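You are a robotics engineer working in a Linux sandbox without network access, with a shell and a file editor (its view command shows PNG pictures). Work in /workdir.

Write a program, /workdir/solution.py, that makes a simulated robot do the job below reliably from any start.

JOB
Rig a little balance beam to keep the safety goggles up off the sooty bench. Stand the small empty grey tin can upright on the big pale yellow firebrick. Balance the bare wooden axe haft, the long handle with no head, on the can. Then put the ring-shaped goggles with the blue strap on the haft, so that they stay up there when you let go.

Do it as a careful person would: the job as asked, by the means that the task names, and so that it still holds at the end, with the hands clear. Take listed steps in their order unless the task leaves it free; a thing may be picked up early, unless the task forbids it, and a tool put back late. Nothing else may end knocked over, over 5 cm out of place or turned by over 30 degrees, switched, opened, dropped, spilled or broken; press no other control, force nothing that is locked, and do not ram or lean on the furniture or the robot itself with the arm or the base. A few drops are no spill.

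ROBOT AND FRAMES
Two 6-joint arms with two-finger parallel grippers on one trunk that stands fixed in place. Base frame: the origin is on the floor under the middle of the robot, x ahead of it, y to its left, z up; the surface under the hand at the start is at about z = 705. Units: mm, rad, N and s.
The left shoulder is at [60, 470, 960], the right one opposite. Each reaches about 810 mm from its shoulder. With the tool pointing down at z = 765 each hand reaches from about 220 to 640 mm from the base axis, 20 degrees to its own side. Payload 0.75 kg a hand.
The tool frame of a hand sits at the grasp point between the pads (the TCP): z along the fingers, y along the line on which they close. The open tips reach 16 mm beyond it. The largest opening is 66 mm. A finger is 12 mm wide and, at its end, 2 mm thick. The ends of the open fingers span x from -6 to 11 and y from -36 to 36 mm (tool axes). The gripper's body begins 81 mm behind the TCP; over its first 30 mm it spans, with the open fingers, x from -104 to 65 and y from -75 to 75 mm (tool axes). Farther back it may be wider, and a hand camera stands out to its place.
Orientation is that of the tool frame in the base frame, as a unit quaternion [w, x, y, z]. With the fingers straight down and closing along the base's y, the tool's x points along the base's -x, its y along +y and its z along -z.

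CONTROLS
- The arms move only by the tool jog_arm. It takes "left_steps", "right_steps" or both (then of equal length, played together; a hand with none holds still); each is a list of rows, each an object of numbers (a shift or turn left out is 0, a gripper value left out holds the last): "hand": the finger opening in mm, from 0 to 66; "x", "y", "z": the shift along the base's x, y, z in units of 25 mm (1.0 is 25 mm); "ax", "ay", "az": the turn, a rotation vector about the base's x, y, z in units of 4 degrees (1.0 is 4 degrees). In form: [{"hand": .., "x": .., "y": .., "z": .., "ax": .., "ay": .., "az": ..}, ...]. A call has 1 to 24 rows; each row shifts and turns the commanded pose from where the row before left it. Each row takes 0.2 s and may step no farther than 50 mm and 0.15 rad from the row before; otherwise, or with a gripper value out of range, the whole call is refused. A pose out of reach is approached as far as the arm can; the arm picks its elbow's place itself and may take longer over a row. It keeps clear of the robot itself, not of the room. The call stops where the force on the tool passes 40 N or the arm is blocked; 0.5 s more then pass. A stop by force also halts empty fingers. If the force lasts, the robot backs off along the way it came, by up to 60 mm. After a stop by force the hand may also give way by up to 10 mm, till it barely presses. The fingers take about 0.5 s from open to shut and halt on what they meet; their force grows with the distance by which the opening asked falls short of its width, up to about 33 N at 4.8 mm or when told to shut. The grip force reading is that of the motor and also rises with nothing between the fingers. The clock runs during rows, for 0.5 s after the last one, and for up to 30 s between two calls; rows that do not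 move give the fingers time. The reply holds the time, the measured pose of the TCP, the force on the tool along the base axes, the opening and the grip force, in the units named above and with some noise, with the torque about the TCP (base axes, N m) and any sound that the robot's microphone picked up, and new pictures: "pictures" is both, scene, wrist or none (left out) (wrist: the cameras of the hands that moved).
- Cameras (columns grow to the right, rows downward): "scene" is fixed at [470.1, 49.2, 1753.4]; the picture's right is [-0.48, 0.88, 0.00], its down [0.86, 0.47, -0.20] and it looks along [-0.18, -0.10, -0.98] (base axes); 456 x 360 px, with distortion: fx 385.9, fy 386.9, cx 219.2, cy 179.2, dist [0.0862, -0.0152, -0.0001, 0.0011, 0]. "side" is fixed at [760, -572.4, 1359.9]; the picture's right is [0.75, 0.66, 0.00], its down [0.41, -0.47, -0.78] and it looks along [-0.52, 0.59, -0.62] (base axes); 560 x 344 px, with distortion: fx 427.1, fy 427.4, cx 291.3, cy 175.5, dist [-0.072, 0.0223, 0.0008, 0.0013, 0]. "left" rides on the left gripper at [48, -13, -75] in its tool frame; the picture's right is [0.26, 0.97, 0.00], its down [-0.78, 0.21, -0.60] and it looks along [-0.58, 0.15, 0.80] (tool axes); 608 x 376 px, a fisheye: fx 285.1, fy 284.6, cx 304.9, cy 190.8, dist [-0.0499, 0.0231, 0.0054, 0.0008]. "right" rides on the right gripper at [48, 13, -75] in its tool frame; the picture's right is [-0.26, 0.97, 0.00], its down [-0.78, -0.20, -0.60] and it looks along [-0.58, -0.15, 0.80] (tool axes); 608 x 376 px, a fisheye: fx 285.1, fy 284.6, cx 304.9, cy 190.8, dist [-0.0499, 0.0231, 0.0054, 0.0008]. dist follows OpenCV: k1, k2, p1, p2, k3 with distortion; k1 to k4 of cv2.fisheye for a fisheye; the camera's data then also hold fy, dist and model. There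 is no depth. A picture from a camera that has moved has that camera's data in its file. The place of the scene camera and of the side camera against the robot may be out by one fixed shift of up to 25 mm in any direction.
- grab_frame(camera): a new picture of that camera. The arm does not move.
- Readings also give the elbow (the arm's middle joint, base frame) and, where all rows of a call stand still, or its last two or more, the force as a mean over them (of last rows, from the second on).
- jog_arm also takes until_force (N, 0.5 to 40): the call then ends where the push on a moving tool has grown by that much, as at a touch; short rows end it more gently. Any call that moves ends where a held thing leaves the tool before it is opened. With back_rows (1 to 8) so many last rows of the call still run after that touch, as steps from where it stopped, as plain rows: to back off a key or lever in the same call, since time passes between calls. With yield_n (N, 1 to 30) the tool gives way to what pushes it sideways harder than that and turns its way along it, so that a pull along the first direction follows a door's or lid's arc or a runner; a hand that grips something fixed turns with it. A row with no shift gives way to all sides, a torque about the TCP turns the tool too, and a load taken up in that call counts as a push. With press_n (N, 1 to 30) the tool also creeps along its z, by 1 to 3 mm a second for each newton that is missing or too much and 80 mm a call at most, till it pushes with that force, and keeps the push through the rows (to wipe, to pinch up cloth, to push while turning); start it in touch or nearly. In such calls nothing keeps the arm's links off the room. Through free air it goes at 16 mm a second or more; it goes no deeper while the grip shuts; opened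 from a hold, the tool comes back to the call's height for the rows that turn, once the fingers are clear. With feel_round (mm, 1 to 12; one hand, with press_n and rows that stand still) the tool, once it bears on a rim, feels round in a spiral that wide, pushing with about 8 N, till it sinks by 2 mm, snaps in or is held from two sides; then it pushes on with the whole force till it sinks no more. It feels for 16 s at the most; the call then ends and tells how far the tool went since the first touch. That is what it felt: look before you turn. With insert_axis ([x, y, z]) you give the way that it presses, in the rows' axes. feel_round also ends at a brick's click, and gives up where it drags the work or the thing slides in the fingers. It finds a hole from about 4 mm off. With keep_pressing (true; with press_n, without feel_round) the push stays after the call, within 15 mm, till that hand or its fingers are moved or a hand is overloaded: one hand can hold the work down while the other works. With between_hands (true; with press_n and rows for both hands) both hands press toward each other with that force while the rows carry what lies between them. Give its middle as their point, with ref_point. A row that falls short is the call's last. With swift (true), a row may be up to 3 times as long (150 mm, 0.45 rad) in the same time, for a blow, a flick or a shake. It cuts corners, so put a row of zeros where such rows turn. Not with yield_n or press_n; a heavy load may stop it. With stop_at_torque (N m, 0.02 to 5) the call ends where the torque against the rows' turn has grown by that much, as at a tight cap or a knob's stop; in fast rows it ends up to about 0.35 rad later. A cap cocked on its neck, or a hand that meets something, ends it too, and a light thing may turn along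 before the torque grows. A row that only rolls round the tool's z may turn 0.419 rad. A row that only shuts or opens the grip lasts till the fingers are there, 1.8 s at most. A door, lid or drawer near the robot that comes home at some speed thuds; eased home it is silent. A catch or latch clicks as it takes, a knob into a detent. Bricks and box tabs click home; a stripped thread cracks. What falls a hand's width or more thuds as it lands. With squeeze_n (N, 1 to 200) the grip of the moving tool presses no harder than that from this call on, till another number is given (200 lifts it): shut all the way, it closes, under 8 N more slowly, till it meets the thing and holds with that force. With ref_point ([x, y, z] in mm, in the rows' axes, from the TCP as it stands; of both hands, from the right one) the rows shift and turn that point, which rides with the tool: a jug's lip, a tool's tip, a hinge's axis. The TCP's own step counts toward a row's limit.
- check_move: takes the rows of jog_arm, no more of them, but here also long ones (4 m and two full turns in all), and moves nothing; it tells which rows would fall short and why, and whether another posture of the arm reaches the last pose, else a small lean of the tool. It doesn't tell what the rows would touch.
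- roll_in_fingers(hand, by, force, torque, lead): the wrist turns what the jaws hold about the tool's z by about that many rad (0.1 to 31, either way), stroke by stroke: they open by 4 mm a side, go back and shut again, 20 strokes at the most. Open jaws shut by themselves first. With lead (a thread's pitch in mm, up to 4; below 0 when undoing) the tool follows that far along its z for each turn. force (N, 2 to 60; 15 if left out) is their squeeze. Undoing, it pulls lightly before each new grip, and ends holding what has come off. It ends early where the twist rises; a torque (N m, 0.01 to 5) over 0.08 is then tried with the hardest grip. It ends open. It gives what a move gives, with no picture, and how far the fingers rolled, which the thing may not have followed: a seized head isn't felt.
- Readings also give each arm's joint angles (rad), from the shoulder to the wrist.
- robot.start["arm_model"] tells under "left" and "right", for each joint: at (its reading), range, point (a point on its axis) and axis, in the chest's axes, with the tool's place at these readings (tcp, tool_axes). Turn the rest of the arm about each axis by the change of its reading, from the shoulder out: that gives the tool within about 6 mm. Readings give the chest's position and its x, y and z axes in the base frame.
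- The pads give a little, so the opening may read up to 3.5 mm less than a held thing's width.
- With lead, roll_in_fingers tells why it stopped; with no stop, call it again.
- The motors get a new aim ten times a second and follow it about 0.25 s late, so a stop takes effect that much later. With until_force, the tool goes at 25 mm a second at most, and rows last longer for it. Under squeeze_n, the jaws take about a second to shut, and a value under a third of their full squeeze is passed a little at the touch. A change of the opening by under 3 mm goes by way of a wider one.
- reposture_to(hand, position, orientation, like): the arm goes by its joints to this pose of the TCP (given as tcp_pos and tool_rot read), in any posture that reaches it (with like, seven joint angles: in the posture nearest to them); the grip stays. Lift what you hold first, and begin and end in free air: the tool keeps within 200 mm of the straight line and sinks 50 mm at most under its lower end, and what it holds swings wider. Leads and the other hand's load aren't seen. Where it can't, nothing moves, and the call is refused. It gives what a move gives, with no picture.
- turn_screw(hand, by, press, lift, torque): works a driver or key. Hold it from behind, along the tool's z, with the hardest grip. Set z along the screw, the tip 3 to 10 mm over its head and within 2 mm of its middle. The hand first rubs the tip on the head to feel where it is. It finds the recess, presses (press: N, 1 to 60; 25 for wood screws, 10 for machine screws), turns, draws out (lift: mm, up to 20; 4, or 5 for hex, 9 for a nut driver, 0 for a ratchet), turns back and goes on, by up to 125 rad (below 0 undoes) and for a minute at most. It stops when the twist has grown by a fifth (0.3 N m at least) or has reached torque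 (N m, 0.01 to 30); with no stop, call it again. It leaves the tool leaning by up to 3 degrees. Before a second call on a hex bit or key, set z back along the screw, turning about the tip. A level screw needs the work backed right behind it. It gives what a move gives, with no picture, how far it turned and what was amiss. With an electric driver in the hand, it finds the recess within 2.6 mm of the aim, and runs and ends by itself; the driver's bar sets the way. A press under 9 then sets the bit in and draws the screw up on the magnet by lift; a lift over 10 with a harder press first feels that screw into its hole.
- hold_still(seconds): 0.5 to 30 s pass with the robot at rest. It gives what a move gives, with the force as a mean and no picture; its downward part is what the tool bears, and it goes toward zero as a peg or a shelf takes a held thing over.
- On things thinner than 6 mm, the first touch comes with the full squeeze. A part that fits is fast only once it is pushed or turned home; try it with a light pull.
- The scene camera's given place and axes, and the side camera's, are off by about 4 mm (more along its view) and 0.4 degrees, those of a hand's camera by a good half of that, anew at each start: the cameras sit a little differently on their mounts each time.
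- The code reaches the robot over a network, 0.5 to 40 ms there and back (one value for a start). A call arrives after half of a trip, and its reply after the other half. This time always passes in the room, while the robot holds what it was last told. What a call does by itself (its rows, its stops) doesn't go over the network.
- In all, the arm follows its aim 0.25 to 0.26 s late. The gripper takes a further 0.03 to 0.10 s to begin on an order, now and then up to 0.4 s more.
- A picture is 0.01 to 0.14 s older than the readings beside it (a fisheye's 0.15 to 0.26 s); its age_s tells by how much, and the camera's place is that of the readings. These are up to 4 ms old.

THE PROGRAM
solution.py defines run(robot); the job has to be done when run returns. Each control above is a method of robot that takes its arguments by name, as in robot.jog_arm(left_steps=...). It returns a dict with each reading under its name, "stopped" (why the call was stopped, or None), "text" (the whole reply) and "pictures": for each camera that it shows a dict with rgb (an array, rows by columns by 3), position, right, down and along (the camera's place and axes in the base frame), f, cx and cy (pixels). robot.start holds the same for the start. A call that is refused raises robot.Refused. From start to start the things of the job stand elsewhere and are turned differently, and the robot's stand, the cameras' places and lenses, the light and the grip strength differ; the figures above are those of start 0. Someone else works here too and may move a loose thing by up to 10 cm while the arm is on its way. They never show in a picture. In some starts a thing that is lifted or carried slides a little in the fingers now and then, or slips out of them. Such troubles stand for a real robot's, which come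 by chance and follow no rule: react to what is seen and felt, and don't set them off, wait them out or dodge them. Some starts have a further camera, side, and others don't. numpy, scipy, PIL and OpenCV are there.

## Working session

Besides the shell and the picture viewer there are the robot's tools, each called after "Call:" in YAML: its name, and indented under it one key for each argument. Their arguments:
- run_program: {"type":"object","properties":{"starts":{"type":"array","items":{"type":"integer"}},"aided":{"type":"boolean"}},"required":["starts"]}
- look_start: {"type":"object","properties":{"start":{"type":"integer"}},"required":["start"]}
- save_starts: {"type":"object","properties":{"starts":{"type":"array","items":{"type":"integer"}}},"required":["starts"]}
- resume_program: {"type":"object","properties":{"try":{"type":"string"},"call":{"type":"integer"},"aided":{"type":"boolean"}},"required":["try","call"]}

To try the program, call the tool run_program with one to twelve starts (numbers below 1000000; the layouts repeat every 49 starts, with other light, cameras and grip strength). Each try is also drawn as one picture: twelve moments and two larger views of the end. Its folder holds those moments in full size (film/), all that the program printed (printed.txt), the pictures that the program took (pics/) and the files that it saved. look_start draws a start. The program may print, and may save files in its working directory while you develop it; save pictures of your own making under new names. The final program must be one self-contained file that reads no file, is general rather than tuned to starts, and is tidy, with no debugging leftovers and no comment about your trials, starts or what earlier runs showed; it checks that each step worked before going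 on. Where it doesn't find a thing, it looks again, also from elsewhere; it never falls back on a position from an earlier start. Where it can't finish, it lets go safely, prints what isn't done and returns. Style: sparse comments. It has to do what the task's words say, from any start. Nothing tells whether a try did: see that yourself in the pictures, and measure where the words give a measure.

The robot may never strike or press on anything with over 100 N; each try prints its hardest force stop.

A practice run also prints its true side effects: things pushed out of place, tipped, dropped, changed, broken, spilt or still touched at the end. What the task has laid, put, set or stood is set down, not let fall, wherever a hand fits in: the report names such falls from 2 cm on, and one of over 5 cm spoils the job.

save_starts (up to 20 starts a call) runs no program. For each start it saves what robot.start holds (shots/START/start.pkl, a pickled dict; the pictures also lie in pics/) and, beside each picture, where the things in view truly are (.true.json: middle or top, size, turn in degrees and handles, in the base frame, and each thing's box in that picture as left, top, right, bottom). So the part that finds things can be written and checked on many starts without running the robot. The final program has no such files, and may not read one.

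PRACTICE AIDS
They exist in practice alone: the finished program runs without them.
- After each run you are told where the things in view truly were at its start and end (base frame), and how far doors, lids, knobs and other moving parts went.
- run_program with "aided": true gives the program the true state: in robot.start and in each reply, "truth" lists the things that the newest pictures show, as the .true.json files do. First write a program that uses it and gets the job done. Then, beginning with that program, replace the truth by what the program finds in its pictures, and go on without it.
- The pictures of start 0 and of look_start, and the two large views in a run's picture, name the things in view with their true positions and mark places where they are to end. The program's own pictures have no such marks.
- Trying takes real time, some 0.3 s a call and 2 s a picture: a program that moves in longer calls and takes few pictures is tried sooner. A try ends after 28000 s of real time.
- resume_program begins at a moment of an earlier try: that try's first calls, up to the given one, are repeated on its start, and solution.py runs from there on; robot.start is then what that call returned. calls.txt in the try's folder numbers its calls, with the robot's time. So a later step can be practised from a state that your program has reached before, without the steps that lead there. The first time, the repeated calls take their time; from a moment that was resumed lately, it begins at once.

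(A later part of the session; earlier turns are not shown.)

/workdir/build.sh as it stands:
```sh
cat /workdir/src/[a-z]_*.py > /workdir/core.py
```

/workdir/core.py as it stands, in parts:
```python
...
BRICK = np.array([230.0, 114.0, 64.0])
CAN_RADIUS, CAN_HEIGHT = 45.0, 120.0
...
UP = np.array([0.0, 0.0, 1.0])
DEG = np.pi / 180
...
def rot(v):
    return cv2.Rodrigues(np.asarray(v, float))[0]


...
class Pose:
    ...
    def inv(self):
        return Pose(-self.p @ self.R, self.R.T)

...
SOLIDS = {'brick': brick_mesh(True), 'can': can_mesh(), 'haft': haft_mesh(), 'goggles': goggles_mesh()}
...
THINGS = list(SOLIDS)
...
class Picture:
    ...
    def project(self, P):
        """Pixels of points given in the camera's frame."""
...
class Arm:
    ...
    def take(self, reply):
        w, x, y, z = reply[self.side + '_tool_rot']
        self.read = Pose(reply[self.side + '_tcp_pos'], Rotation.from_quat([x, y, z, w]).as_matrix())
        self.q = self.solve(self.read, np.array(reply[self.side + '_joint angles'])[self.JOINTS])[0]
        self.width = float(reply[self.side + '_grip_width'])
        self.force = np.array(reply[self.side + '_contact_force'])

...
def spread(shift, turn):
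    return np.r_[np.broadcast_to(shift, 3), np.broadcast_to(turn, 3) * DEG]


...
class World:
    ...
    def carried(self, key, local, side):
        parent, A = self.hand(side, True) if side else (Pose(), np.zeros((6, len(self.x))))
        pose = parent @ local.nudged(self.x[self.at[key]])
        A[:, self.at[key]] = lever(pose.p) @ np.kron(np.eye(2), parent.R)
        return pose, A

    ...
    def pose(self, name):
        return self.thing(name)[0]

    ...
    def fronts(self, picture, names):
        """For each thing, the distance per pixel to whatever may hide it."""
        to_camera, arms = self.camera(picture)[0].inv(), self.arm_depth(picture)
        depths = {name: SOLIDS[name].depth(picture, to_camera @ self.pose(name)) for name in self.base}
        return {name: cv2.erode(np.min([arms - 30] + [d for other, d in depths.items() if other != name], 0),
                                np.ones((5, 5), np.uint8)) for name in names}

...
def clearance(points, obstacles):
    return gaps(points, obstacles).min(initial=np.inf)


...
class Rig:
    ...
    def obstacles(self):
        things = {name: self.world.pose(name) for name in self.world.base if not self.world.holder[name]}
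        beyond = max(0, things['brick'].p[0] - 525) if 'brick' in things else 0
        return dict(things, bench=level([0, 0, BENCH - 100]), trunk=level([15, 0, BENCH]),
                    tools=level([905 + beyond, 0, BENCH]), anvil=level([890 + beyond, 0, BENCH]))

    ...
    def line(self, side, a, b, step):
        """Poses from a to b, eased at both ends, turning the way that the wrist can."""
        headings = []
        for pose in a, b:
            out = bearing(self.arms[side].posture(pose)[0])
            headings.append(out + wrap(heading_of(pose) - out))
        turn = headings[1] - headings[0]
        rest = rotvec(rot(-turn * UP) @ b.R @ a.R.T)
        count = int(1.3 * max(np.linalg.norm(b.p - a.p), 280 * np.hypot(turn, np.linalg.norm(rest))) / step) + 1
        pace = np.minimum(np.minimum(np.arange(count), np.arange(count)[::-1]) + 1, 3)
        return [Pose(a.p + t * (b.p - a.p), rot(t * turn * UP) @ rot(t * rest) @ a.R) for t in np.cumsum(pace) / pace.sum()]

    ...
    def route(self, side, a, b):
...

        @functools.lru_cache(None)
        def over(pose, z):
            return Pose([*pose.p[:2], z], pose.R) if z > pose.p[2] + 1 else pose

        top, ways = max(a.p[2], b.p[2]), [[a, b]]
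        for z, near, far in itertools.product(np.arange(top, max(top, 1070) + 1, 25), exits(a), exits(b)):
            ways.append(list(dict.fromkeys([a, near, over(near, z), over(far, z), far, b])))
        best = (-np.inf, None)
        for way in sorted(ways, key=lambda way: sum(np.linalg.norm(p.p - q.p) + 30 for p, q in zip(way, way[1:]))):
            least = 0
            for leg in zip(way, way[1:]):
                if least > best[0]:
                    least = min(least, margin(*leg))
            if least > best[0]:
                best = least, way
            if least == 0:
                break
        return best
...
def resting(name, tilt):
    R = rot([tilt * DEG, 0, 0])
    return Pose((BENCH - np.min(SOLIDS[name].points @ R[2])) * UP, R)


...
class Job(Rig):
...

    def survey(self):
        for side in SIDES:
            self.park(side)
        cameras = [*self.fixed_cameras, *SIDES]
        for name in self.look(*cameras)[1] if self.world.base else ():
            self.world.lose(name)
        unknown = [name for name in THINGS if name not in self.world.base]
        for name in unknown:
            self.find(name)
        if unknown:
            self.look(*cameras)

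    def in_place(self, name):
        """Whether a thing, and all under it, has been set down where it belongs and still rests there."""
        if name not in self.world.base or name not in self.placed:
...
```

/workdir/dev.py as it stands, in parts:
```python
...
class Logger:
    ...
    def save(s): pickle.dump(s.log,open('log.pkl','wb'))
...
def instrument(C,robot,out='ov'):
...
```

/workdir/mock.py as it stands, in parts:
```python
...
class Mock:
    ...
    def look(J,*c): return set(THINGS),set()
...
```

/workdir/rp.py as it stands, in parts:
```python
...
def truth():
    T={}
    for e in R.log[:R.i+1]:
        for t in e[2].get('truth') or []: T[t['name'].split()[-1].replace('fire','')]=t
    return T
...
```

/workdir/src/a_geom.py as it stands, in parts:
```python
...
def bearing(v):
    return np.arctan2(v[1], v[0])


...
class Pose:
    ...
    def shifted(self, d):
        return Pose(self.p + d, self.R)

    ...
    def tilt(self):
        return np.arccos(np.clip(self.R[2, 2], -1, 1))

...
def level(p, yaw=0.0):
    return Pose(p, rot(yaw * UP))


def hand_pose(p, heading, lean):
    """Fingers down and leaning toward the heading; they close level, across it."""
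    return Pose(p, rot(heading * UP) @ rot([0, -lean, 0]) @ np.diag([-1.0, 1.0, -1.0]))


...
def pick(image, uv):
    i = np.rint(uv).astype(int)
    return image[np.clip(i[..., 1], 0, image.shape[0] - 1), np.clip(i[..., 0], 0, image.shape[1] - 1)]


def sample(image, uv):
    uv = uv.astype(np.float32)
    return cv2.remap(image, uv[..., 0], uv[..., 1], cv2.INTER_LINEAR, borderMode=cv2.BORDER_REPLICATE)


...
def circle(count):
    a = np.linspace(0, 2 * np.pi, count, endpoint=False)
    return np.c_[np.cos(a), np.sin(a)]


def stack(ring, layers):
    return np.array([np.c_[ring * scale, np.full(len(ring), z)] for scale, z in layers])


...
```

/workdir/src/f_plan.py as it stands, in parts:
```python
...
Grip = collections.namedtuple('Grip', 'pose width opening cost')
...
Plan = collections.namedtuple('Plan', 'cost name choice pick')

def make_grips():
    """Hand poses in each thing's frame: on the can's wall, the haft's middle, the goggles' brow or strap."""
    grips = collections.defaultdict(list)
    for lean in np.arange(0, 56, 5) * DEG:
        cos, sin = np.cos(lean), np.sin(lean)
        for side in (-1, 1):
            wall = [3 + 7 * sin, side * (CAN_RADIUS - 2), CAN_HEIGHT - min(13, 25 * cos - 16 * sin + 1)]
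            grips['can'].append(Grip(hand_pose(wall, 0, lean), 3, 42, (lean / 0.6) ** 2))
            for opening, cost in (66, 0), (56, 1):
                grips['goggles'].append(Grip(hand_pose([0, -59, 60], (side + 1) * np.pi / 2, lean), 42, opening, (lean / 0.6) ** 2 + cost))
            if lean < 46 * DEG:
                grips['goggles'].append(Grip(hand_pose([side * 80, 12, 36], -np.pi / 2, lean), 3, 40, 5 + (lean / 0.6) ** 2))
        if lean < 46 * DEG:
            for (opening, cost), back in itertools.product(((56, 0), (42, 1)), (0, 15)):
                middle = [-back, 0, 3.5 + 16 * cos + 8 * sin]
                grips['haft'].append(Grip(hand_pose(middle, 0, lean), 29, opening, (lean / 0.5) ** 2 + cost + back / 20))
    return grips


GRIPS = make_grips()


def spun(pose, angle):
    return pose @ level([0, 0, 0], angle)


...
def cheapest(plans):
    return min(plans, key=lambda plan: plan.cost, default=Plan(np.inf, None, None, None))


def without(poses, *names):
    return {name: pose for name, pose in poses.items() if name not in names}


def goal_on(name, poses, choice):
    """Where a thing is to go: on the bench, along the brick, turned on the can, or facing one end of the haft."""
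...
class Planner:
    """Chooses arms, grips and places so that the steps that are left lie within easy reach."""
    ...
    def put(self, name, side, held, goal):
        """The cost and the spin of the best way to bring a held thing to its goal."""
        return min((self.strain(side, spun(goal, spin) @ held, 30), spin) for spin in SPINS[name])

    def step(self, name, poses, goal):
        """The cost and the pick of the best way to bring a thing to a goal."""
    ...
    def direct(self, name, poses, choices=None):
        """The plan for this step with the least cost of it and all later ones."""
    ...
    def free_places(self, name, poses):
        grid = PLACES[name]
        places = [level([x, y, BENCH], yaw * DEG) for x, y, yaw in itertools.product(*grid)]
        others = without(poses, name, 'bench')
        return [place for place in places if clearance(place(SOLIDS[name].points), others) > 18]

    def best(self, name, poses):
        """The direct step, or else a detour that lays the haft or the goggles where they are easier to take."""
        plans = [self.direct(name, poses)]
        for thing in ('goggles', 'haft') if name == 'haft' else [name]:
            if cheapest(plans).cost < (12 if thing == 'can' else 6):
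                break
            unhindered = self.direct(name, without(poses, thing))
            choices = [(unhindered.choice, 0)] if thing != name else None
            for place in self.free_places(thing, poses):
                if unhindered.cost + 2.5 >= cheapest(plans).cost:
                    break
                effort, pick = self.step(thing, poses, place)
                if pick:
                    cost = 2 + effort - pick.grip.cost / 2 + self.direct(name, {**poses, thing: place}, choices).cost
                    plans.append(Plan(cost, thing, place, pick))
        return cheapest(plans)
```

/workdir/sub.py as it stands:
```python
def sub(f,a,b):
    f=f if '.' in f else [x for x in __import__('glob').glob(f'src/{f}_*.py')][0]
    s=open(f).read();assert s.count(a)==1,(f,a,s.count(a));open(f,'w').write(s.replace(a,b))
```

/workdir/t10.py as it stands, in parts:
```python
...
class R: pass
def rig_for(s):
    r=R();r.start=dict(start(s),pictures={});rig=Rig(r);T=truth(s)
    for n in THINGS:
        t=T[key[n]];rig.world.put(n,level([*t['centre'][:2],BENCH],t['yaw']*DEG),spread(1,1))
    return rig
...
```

View /workdir/v/a.png

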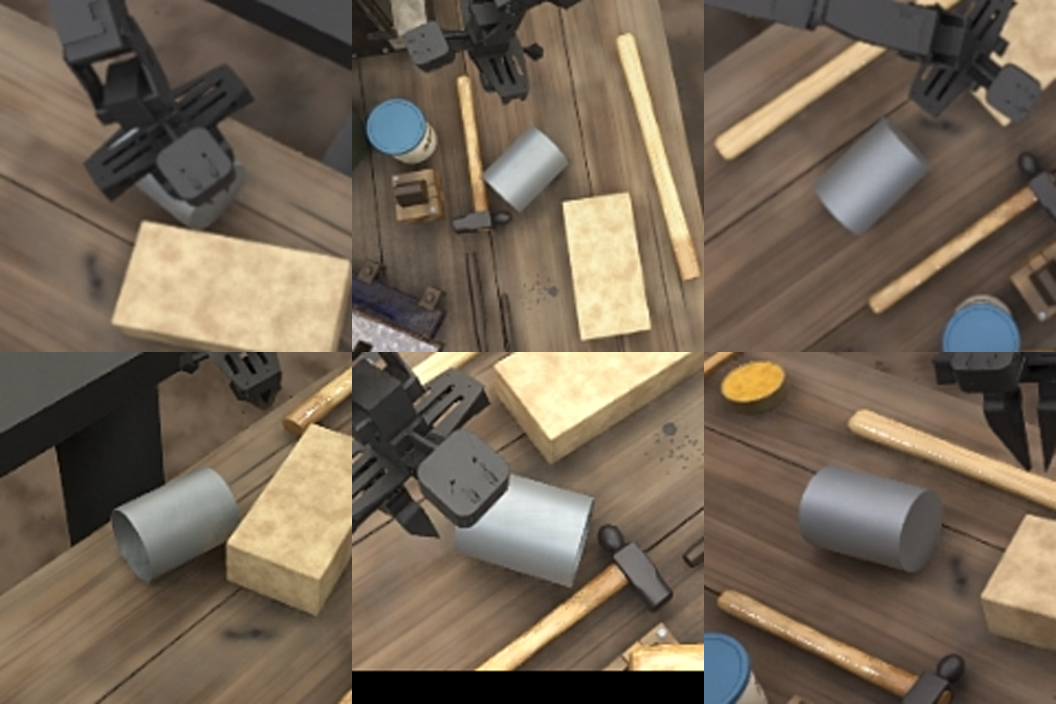

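```bash
cd /workdir; cat t10.py | head -30; grep -h SEARCH runs/025_start*/out.txt runs/024_start*/out.txt | awk '$2>12' | sed -e 's/b\[[^]]*\]//' | cut -c1-170 | head -20
```

```text
import sys,time
from core import *
from vis0 import truth,start
key={'brick':'firebrick','can':'can','haft':'haft','goggles':'goggles'}
class R: pass
def rig_for(s):
    r=R();r.start=dict(start(s),pictures={});rig=Rig(r);T=truth(s)
    for n in THINGS:
        t=T[key[n]];rig.world.put(n,level([*t['centre'][:2],BENCH],t['yaw']*DEG),spread(1,1))
    return rig
if __name__=='__main__':
  for s in (range(int(sys.argv[1]),int(sys.argv[2])) if len(sys.argv)==3 else map(int,sys.argv[1].split(','))):
    rig=rig_for(s);t0=time.time();poses=rig.obstacles();o=f'{s:2d}';todo=THINGS[1:]
    for _ in range(6):
        if not todo: break
        P=Planner(rig.arms);pl=P.best(todo[0],poses);n=pl.name
        g=goal_on(n,poses,pl.choice);k=pl.pick;grip=k.grip;lean=np.degrees(np.arccos(-grip.pose.R[2,2]))
        put,sp=P.put(n,k.side,grip.pose,g);A=rig.arms[k.side]
        if isinstance(pl.choice,Pose): c=f'ASIDE{g.p[:2].astype(int)}{np.degrees(g.yaw()):.0f}'
        else: c=f'{pl.choice if n=="can" else np.degrees(pl.choice):3.0f}';todo=todo[1:]
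        o+=f'|{n[0]} {k.side[0]} {c} l{lean:2.0f} o{grip.opening} c{pl.cost:.0f} rm {A.room(spun(poses[n],k.spin)@grip.pose):3.0f} {A.room(spun(g,sp)@grip.pose):3.0f}'
        poses[n]=g
    print(o,f'{time.time()-t0:.0f}s',flush=True)
SEARCH  14 haft: True   c[  4 -13   0]t0/0 h[ 4 -6  0]t0/5 ([391.0, -193.0, 716.0], 5) 5s
SEARCH  18 goggles: True   c[  4 -13   0]t0/0 h[ 4 -6  0]t0/5 g[ 3 -8  0]t0/1 ([413.0, 289.0, 742.0], 1) 3s
SEARCH 147 goggles: True   c[-3 -5  1]t0/0 h[-3 -5  1]t0/5 g[ 0 -4 -1]t0/1 ([429.0, 240.0, 742.0], 1) 27s
SEARCH  14 haft: True   c[-5 -1  0]t0/0 h[-6 -2  0]t0/5 ([371.0, -230.0, 716.0], 5) 6s
SEARCH  18 goggles: True   c[-5 -1  0]t0/0 h[-6 -2  0]t0/5 g[ 0 -5  0]t0/1 ([465.0, 242.0, 742.0], 1) 2s
SEARCH 143 goggles: True   c[ 7 -1  0]t0/0 h[7 0 1]t0/5 g[ 7 -1  0]t0/1 ([462.0, 221.0, 742.0], 1) 30s
SEARCH  14 haft: True   c[-6  4  0]t0/0 h[-7 -3  0]t0/5 ([421.0, -230.0, 716.0], 5) 5s
SEARCH  18 goggles: True   c[-6  4  0]t0/0 h[-7 -3  0]t0/5 g[-5  4  1]t0/1 ([506.0, 279.0, 742.0], 1) 2s
SEARCH  14 haft: True   c[-7 -8  0]t0/0 h[ 3 -2  0]t0/5 ([353.0, 226.0, 716.0], 5) 5s
SEARCH  18 goggles: True   c[-7 -8  0]t0/0 h[ 3 -2  0]t0/5 g[ 2 -2  1]t0/1 ([490.0, 330.0, 742.0], 1) 2s
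SEARCH 142 goggles: True   c[-4  2  0]t0/0 h[-4  2  1]t0/5 g[-4  4  0]t0/1 ([533.0, 314.0, 742.0], 1) 31s
SEARCH  14 haft: True   c[-7 -2  0]t0/0 h[-9  0  0]t0/5 ([422.0, -199.0, 716.0], 5) 4s
SEARCH  18 goggles: True   c[-7 -2  0]t0/0 h[-9  0  0]t0/5 g[-1  3  0]t0/1 ([473.0, 368.0, 742.0], 1) 2s
SEARCH 201 goggles: True   c[4 0 0]t0/0 h[3 0 2]t1/5 g[2 2 0]t0/1 ([509.0, 322.0, 742.0], 1) 23s
SEARCH 243 goggles: True   c[ 3 -2  0]t0/0 h[ 2 -1  3]t1/5 g[ 3  0 -2]t1/1 ([457.0, 303.0, 742.0], 1) 22s
SEARCH  14 haft: True   c[-9 -8  0]t0/0 h[1 4 0]t0/5 ([308.0, 300.0, 716.0], 5) 4s
SEARCH  18 goggles: True   c[-9 -8  0]t0/0 h[1 4 0]t0/5 g[-2  5  0]t0/1 ([501.0, 237.0, 742.0], 1) 2s
SEARCH  14 haft: True   c[2 3 0]t0/0 h[-2 -3  0]t0/5 ([347.0, -318.0, 716.0], 5) 3s
SEARCH  18 goggles: True   c[2 3 0]t0/0 h[-2 -3  0]t0/5 g[-1  0  0]t0/1 ([450.0, 344.0, 742.0], 1) 2s
SEARCH  59 can: True   c[-1 -1  2]t2/0 h[-2 -1  0]t0/5 g[-2 -2  0]t0/1 ([514.0, -185.0, 829.0], 0) 17s
```

```bash
cd /workdir; cat > e3.py <<'E'
from sub import sub
s=open('src/f_plan.py').read()
a=s.index("def make_grips");b=s.index("GRIPS = make_grips()")
s=s[:a]+'''def make_grips():
    """Hand poses in each thing's frame: on the can's wall, the haft's middle, the goggles' brow or strap.

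    The backward leans serve to right a thing that has fallen over.
    """
    grips = collections.defaultdict(list)
    for degrees in (*range(0, 56, 5), -35, -45, -55):
        lean = degrees * DEG
        cos, sin, cost = np.cos(lean), np.sin(lean), (lean / 0.6) ** 2 + 2 * (lean < 0)
        for side in (-1, 1):
            wall = [3 + 7 * sin, side * (CAN_RADIUS - 2), CAN_HEIGHT - min(13, 25 * cos - 16 * abs(sin) + 1)]
            grips['can'].append(Grip(hand_pose(wall, 0, lean), 3, 42, cost))
            strap = hand_pose([side * 80, 12, 36], np.copysign(np.pi / 2, -lean - 0.01), lean)
            grips['goggles'].append(Grip(strap, 3, 40, cost + 5))
            for opening, extra in ((66, 0), (56, 1)) * (degrees >= 0):
                grips['goggles'].append(Grip(hand_pose([0, -59, 60], (side + 1) * np.pi / 2, lean), 42, opening, cost + extra))
        if 0 <= degrees <= 45:
            for (opening, extra), back in itertools.product(((56, 0), (42, 1)), (0, 15)):
                middle = [-back, 0, 3.5 + 16 * cos + 8 * sin]
                grips['haft'].append(Grip(hand_pose(middle, 0, lean), 29, opening, 1.44 * cost + extra + back / 20))
    return grips


'''+s[b:]
open('src/f_plan.py','w').write(s)
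sub('f','''        plans = [self.direct(name, poses)]
''','''        for thing in THINGS[:THINGS.index(name):-1]:
            x, y, z = poses['brick'].inv()(poses[thing](SOLIDS[thing].points)).T
            if np.any((abs(x) < BRICK[0] / 2) & (abs(y) < BRICK[1] / 2) & (z > BRICK[2] - 10)):
                steps = [(self.step(thing, poses, place), place) for place in self.free_places(thing, poses)]
                return cheapest(Plan(effort, thing, place, pick) for (effort, pick), place in steps)
        plans = [self.direct(name, poses)]
''')
sub('f','''"""The direct step, or else a detour that lays the haft or the goggles where they are easier to take."""''',
'''"""The direct step, or else a detour that clears the brick or lays a thing where it is easier to take."""''')
sub('e',"""        turn = headings[1] - headings[0]
""","""        turn = headings[1] - headings[0] if np.sum(a.R * b.R) < 2.7 else 0
""")
sub('e',"""        best = (-np.inf, None)
        for way in sorted(ways, key=lambda way: sum(np.linalg.norm(p.p - q.p) + 30 for p, q in zip(way, way[1:]))):
""","""
        def length(way):
            off_bench = max(0, 320 - min(pose(carried.mean(0))[0] for pose in way)) if load else 0
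            return sum(np.linalg.norm(p.p - q.p) + 30 for p, q in zip(way, way[1:])) + 3 * off_bench

        best = (-np.inf, None)
        for way in sorted(ways, key=length):
""")
sub('g','''    def survey(self):''','''    def find_mouth(self, pictures):
        """A can on its side has the same outline either way round, but only its closed end is evenly lit."""
        world, views = self.world, []
        ends = world.pose('can'), world.pose('can') @ Pose(CAN_HEIGHT * UP, rot([np.pi, 0, 0]))
        for picture, (i, end) in itertools.product(pictures, enumerate(ends)):
            disc = end(stack(circle(12), [(radius, CAN_HEIGHT) for radius in (10, 20, 30)]))
            camera = world.camera(picture)[0]
            uv, eye = picture.project(camera.inv()(disc)), camera.p - end(CAN_HEIGHT * UP)
            far = np.linalg.norm(eye)
            if not pick(picture.blind, uv).any() and pick(world.fronts(picture, ['can'])['can'], uv).min() > far:
                uneven = sample(picture.tones, uv)[..., 0].std() > 0.05
                views.append((picture.focal[0] * (eye @ end.R[:, 2]) / far ** 2, i if uneven else 1 - i))
        if max(views, default=(0, 0))[1]:
            world.put('can', ends[1], spread(4, 3))

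    def survey(self):''')
sub('g','''        if unknown:
            self.look(*cameras)
''','''        if unknown:
            self.look(*cameras)
        if self.world.pose('can').tilt() > 45 * DEG:
            self.find_mouth([self.picture(camera) for camera in cameras])
''')
E
python3 e3.py; sh build.sh; cat > t24.py <<'E'
import sys,time
from t10 import *
rng=np.random.default_rng(int(sys.argv[2]));name=sys.argv[1]
for k in range(int(sys.argv[3])):
    rig=rig_for(int(rng.integers(49)));poses=rig.obstacles()
    if name=='goggles':
        poses['can']=goal_on('can',poses,0);poses['haft']=goal_on('haft',poses,1.2)
    while True:
        yaw=rng.uniform(0,6.28);c=[rng.uniform(350,580),rng.uniform(-400,-100) if name=='can' else rng.uniform(50,400),0]
        r=resting(name,90);m=r(SOLIDS[name].points).mean(0)*[1,1,0];p=level(c,yaw)@r.shifted(-m)
        if clearance(p(SOLIDS[name].points),without(poses,name,'bench'))>2: break
    poses[name]=p;t=time.time();pl=Planner(rig.arms).best(name,poses);o=f'{np.int32(c[:2])} ax{np.degrees(bearing(p.R[:,2])):4.0f} c{pl.cost:.0f}'
    if pl.pick:
        h=spun(poses[pl.name],pl.pick.spin)@pl.pick.grip.pose;g=pl.pick.grip.pose
        o+=f' {pl.pick.side[0]} {"aside" if isinstance(pl.choice,Pose) else ""} lean{np.degrees(np.arccos(-g.R[2,2]))*np.sign(-g.R[2,0]):.0f} world{np.degrees(np.arccos(-h.R[2,2])):.0f} y{np.degrees(np.arcsin(h.R[2,1])):.0f}'
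    print(o,f'{time.time()-t:.0f}s',end=' | ',flush=True)
E
export OMP_NUM_THREADS=1 OPENBLAS_NUM_THREADS=1; (timeout 500 python3 t24.py can 0 24 > o1.txt & timeout 500 python3 t24.py goggles 1 14 > o2.txt; wait); cat o1.txt; echo; cat o2.txt
```

```text
[ 517 -347] ax -78 c8 r  lean35 world90 y90 3s | [ 474 -310] ax-139 c4 r  lean25 world90 y-90 3s | [ 378 -198] ax -80 c11 r  lean20 world90 y90 4s | [ 491 -284] ax 143 c8 r  lean45 world60 y45 3s | [ 507 -204] ax -97 c4 r  lean35 world73 y-60 4s | [ 439 -359] ax 158 c4 r  lean45 world45 y-0 3s | [ 504 -340] ax  17 cinf 3s | [ 464 -272] ax-107 c3 r  lean25 world90 y-90 4s | [ 464 -241] ax-177 c5 r  lean40 world56 y30 3s | [ 479 -322] ax-102 c4 r  lean5 world91 y-75 4s | [ 401 -362] ax-130 c3 r  lean30 world90 y-90 3s | [ 484 -233] ax  14 cinf 3s | [ 528 -307] ax -99 c2 r  lean15 world90 y90 4s | [ 429 -101] ax  94 cinf 7s | [ 552 -156] ax -24 cinf 3s | [ 547 -325] ax 179 c8 r  lean45 world60 y45 3s | [ 514 -349] ax 151 c3 r  lean15 world90 y90 3s | [ 559 -231] ax  52 cinf 3s | [ 521 -346] ax  90 c8 r  lean-45 world45 y0 5s | [ 513 -261] ax  24 cinf 3s | [ 535 -253] ax -19 cinf 3s | [ 433 -274] ax  -9 c6 r  lean55 world66 y60 3s | [ 443 -399] ax -49 c8 r  lean45 world90 y90 3s | [ 447 -106] ax-146 c7 r  lean55 world45 y30 3s | 
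[383 382] ax-108 c8 l aside lean10 world80 y0 15s | [447 339] ax  22 c6 l aside lean45 world45 y0 3s | [356 313] ax 108 c7 l aside lean10 world80 y0 15s | [425 325] ax 104 c6 l aside lean10 world80 y0 13s | [380 191] ax  73 c6 l aside lean10 world80 y0 15s | [410 312] ax -17 c8 l aside lean55 world35 y0 3s | [493 321] ax -48 cinf 1s | [543 228] ax   4 cinf 0s | [384 336] ax-179 c7 l aside lean45 world45 y0 11s | [394  78] ax-161 c5 l aside lean10 world80 y0 12s | [351 276] ax   9 c6 l aside lean35 world55 y0 6s | [542 148] ax 169 c9 l aside lean30 world60 y0 8s | [535 387] ax 140 c8 l aside lean25 world65 y0 9s | [460 363] ax -36 cinf 1s | 
```

```bash
cd /workdir; python3 - <<'E'
from sub import sub
sub('f',"strain += 3 * sum(side == tried","strain += 3 * abs(axes[2, 1]) + 3 * sum(side == tried")
E
sh build.sh; cat > resumer.py <<'E'
import sys; sys.path.insert(0,'/workdir')
import traceback,numpy as np
import core, dev
class Stop(BaseException): pass
def make(what,until=None):
  def run(robot):
    sys.stdout=open('out.txt','w');robot=dev.Logger(robot);dev.instrument(core,robot)
    ini,step=core.Job.__init__,core.Job.do_step
    def ini2(J,r):
        ini(J,r);J.fixed_cameras=['scene','side'];J.handled.add(what)
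        if what!='can':
            for c in('scene','side'): J.picture(c)
            for n,h in(('brick',32),('can',60),('haft',11))[:core.THINGS.index(what)]:
                t=robot.truth[n];J.world.put(n,core.level(np.array(t['centre'])-[0,0,h],t['yaw']*core.DEG),core.spread([2,2,.3],[.15,.15,1]));J.placed.add(n)
    def step2(J,name):
        if name==until: raise Stop
        return step(J,name)
    core.Job.__init__,core.Job.do_step=ini2,step2
    try: core.run(robot)
    except Stop: pass
    except Exception: print(traceback.format_exc())
    finally:
        robot.save();sys.stdout.close();sys.stdout=sys.__stdout__;print(''.join(l for l in open('out.txt') if l.startswith(('Not','Trace','Trouble','PLAN','STOP','MOUTH')))[-900:])
  return run
E
cat >> dev.py <<'E'
    fm=C.Job.find_mouth
    def fm2(J,pictures):
        def prof(frame,ev,arg):
            if ev=='return' and frame.f_code.co_name=='find_mouth': print('MOUTH',np.round(frame.f_locals['views'],2).tolist(),J.world.pose('can').R[:,2])
        sm=C.sample;st=[]
        def sm2(im,uv): r=sm(im,uv);st.append(round(float(r[...,0].std()),3));return r
        C.sample=sm2;import sys;sys.setprofile(prof)
        try: fm(J,pictures)
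        finally: sys.setprofile(None);C.sample=sm;print('MOUTH std',st)
    C.Job.find_mouth=fm2
E
cat > solution.py <<'E'
import sys; sys.path.insert(0,'/workdir')
import resumer
run=resumer.make('can','haft')
E
```

```text
(no output)
```

Call:
resume_program:
  try: "024_start35"
  call: 53
  aided: true

```text
start 35: the program ran to its end; ended at 158 s after 70 calls; force stops 0; side effects: none; picture: runs/026_start35/film.png
truly, at the start (base frame, mm): tin water can middle [507.0, -370.0, 765.0], turned 6.0 degrees; yellow firebrick middle [484.0, -32.0, 737.0], turned 98.0 degrees; hickory axe haft middle [371.0, -230.0, 716.0], turned -90.0 degrees; safety goggles middle [468.0, 336.0, 742.0], turned 13.0 degrees; centre punch middle [635.0, 50.0, 711.0], turned 0.0 degrees; ball-pein hammer middle [650.0, -267.0, 717.0], turned 90.0 degrees; round hot punch middle [680.0, 15.0, 714.0], turned 0.0 degrees; cross-pein hammer middle [665.0, 340.0, 721.0], turned -90.0 degrees; lid middle [755.0, -310.0, 781.0], turned -90.0 degrees; bottom fuller middle [750.0, -200.0, 749.0], turned -90.0 degrees; beeswax tin middle [380.0, -620.0, 716.0], turned -90.0 degrees
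truly, at the end (base frame, mm): tin water can middle [485.0, -32.0, 829.0], turned -159.0 degrees; yellow firebrick middle [484.0, -32.0, 737.0], turned 98.0 degrees; hickory axe haft middle [371.0, -230.0, 716.0], turned -90.0 degrees; safety goggles middle [468.0, 336.0, 742.0], turned 13.0 degrees; beeswax tin middle [380.0, -620.0, 716.0], turned -90.0 degrees; vice jaw middle [202.0, 740.0, 775.0], slid to 0.0 (shut 0.0, open 80.0); outside callipers middle [428.0, 668.0, 709.0], turned 90.0 degrees; calliper leg middle [450.0, 636.0, 707.0], turned to 0.0 degrees (shut 0.0, open 60.0)
truly, parts that move: vice jaw slides from 0 (shut) to 80 (open) mm: 0 at the start, 0 to 0 on the way, 0 at the end; calliper leg turns from 0 (shut) to 60 (open) degrees: 0 at the start, 0 to 0 on the way, 0 at the end; forge door turns from 0 (shut) to 100 (open) degrees: 0 at the start, 0 to 0 on the way, 0 at the end
MOUTH [[-0.06, 0.0], [0.03, 1.0], [-0.2, 0.0], [0.17, 0.0]] [ 0.1 -1.   0. ]
MOUTH std [0.099, 0.075, 0.199, 0.016]
PLAN can c3.7 0.0 right lean 35 at [  7.  -43.  107.7] op 42 2s
```

Call:
resume_program:
  try: "024_start31"
  call: 49
  aided: true

```text
start 31: the program ran to its end; ended at 157 s after 70 calls; force stops 0; side effects: none; picture: runs/027_start31/film.png
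truly, at the start (base frame, mm): tin water can middle [422.0, -245.0, 765.0], turned 6.0 degrees; yellow firebrick middle [460.0, -46.0, 737.0], turned 107.0 degrees; hickory axe haft middle [308.0, 300.0, 716.0], turned 93.0 degrees; safety goggles middle [501.0, 237.0, 742.0], turned -177.0 degrees; ball-pein hammer middle [650.0, -267.0, 717.0], turned 90.0 degrees
truly, at the end (base frame, mm): tin water can middle [447.0, 7.0, 829.0], turned -22.0 degrees; yellow firebrick middle [460.0, -46.0, 737.0], turned 107.0 degrees; hickory axe haft middle [308.0, 300.0, 716.0], turned 93.0 degrees; safety goggles middle [501.0, 237.0, 742.0], turned -177.0 degrees; beeswax tin middle [380.0, -620.0, 716.0], turned -90.0 degrees; vice jaw middle [202.0, 740.0, 775.0], slid to 0.0 (shut 0.0, open 80.0); outside callipers middle [428.0, 668.0, 709.0], turned 90.0 degrees; calliper leg middle [450.0, 636.0, 707.0], turned to 0.0 degrees (shut 0.0, open 60.0)
truly, parts that move: vice jaw slides from 0 (shut) to 80 (open) mm: 0 at the start, 0 to 0 on the way, 0 at the end; calliper leg turns from 0 (shut) to 60 (open) degrees: 0 at the start, 0 to 0 on the way, 0 at the end
MOUTH [[-0.17, 0.0], [0.14, 0.0], [0.12, 0.0], [-0.15, 1.0], [0.29, 0.0], [0.3, 0.0], [-0.34, 1.0]] [-0.2 -1.   0. ]
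MOUTH std [0.107, 0.034, 0.126, 0.204, 0.02, 0.141, 0.093]
PLAN can c4.3 56.0 right lean 35 at [  7.   43.  107.7] op 42 3s
```

```bash
cd /workdir; sh build.sh; wc -l core.py src/*.py; cat solution_dev.py; cat dev.py | head -120
```

```text
  1414 core.py
   254 src/a_geom.py
   131 src/b_pic.py
    81 src/c_arm.py
   262 src/d_world.py
   198 src/e_rig.py
   180 src/f_plan.py
   308 src/g_job.py
  2828 total
import sys; sys.path.insert(0,'/workdir')
import traceback
import core, dev
def run(robot):
    sys.stdout=open('out.txt','w')
    robot=dev.Logger(robot);dev.instrument(core,robot)
    try:
        core.run(robot)
        for _ in range(2):
            robot.grab_frame(camera='scene');print('truth',[(n,t['centre'],t['tilt'],t['yaw']) for n,t in robot.truth.items() if n in core.THINGS[1:]])
            robot.hold_still(seconds=10)
    except Exception: print(traceback.format_exc())
    finally:
        robot.save();sys.stdout.close();sys.stdout=sys.__stdout__;print(''.join(l for l in open('out.txt') if l.startswith(('Not','Done','Trace','Trouble')))[-400:])
import pickle,time,os,cv2,numpy as np
class Logger:
    def __init__(s,robot):
        s._r=robot;s.start=robot.start;s.Refused=robot.Refused;s.log=[('start',{},robot.start)];s.truth={}
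        s.see(robot.start)
    def see(s,o):
        for t in o.get('truth') or []: s.truth[t['name'].split()[-1].replace('fire','')]=t
    def __getattr__(s,n):
        f=getattr(s._r,n)
        def g(**k):
            o=f(**k);s.log.append((n,k,o));s.see(o);return o
        return g
    def note(s,*a): s.log.append(('note',a,{}))
    def save(s): pickle.dump(s.log,open('log.pkl','wb'))
class Replay:
    class Refused(Exception): pass
        s.log=[e for e in pickle.load(open(path,'rb')) if e[0]!='note'];s.start=s.log[0][2];s.i=0
    def __getattr__(s,n):
        def g(**k):
            s.i+=1
            if s.i>=len(s.log) or s.log[s.i][0]!=n: raise SystemExit(f'replay diverged at {s.i}')
            return s.log[s.i][2]
        return g
def overlay(C,W,pic,scale=1):
    im=cv2.resize(np.uint8(pic.rgb[...,::-1]),None,fx=scale,fy=scale,interpolation=cv2.INTER_CUBIC)
    names=[n for n in C.THINGS if n in W.base]
    if names:
        uv,nn,col,D,blur,own=W.trace(pic,names,W.fronts(pic,names))
        for u,k in zip(uv,own): cv2.circle(im,tuple(np.int32(((u+.5)*scale-.5)*16)),12,{'brick':(0,0,255),'can':(0,255,0),'haft':(255,0,255),'goggles':(0,128,255)}[names[k]],-1,cv2.LINE_AA,4)
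    return im
def instrument(C,robot,out='ov'):
    os.makedirs(out,exist_ok=True);np.set_printoptions(suppress=True,precision=1,linewidth=200)
    N=lambda:len(robot.log)-1
    fit=C.World.fit;last={}
    def fit2(W,pic,names):
        r=fit(W,pic,names);last.update(r);return r
    C.World.fit=fit2
    def errs(W):
        o=''
        for n in C.THINGS:
            if n in W.base and n in robot.truth:
                p=W.pose(n);t=robot.truth[n];c=p([0,0,{'brick':32,'can':60,'haft':11,'goggles':37.5}[n]])
                o+=f" {n[0]}{'*' if W.holder[n] else ''}{np.round(c-t['centre'],0).astype(int)}"+(f"t{np.degrees(p.tilt()):.0f}/{t['tilt']}" if n!='brick' else '')
        return o
    obs=C.World.observe
    def obs2(W,pic,*a,**k):
        last.clear();r=obs(W,pic,*a,**k)
        print(f'{N():3d}   {pic.name:5s}',' '.join(f'{n[0]}{v[0]}:{v[1]:.2f}' for n,v in last.items()),'MISSING '+str(r[1]) if r[1] else '',errs(W))
        im=overlay(C,W,pic);cv2.putText(im,f'{N()} {pic.name}',(5,20),0,0.6,(0,255,255),2);cv2.imwrite(f'{out}/{N():03d}_{pic.name}.jpg',im)
        return r
    C.World.observe=obs2
    sea=C.World.search
    def sea2(W,pics,name,*a,**k):
        t=time.time();r=sea(W,pics,name,*a,**k);T=robot.truth.get(name)
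        print(f'SEARCH {N():3d} {name}:',r,errs(W) if r else '',T and (T['centre'],T['tilt']),f'{time.time()-t:.0f}s');return r
    C.World.search=sea2
    fol=C.Rig.follow
    def fol2(R,side,poses,*a,**k):
        try:
            r=fol(R,side,poses,*a,**k)
            if not r: print('STOP',robot.log[-1][2]['stopped'])
            return r
        finally:
            t=R.world.hand(side).twist_to(poses[-1]);A=R.arms[side]
            print(f'{N():3d} {side[0]} n{len(poses)} to {np.round(poses[-1].p).astype(int)} miss {t[:3]} {np.degrees(t[3:])} F{np.round(A.force).astype(int)} w{A.width} play{np.round(1000*A.play).astype(int)}')
    C.Rig.follow=fol2
    best=C.Planner.best
    def best2(P,name,poses):
        t=time.time();r=best(P,name,poses);k=r.pick
        print('PLAN',r.name,f'c{r.cost:.1f}',f'ASIDE{r.choice.p}{np.degrees(r.choice.yaw()):.0f}' if isinstance(r.choice,C.Pose) else r.choice and round(r.choice,2),k and f'{k.side} lean {np.degrees(np.arccos(-k.grip.pose.R[2,2])):.0f} at {k.grip.pose.p} op {k.grip.opening}',f'{time.time()-t:.0f}s')
        return r
    C.Planner.best=best2
    ref=C.World.refit
    def ref2(W,pic,name,names,before,result):
        r=ref(W,pic,name,names,before,result)
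        if r[0] is not before: print('REFIT',name,pic.name,np.round(result[name],2).tolist(),np.round(r[1][name],2).tolist())
        last.update(r[1]);return r
    C.World.refit=ref2
    for m in [m for m in vars(C.Job) if m in('pick_up','set_down','carry','seat_goggles','survey','find','let_go','watch','ease_grip','grasp')]+['fingers']:
        def wrap(f,m):
            def g(J,*a,**k):
                print(f'{N():3d} == {m}',*[x for x in a if isinstance(x,(str,int))],flush=True);r=f(J,*a,**k)
                if m=='watch': print('WATCH',r)
                if m=='ease_grip':
                    g=J.world.pose('goggles');h=J.world.pose('haft');n=h.inv()(g(C.NOTCH))
                    print('SIT',abs(r)<0.105,f'roll {np.degrees(g.R[2,0]):.1f} notch {n} true tilt',robot.truth.get('goggles',{}).get('tilt'))
                if m=='fingers': print('       width',J.arms[a[0]].width)
                return r
            return g
        setattr(C.Job,m,wrap(getattr(C.Job,m),m))
    fm=C.Job.find_mouth
    def fm2(J,pictures):
        def prof(frame,ev,arg):
            if ev=='return' and frame.f_code.co_name=='find_mouth': print('MOUTH',np.round(frame.f_locals['views'],2).tolist(),J.world.pose('can').R[:,2])
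        sm=C.sample;st=[]
        def sm2(im,uv): r=sm(im,uv);st.append(round(float(r[...,0].std()),3));return r
        C.sample=sm2;import sys;sys.setprofile(prof)
        try: fm(J,pictures)
        finally: sys.setprofile(None);C.sample=sm;print('MOUTH std',st)
    C.Job.find_mouth=fm2
```

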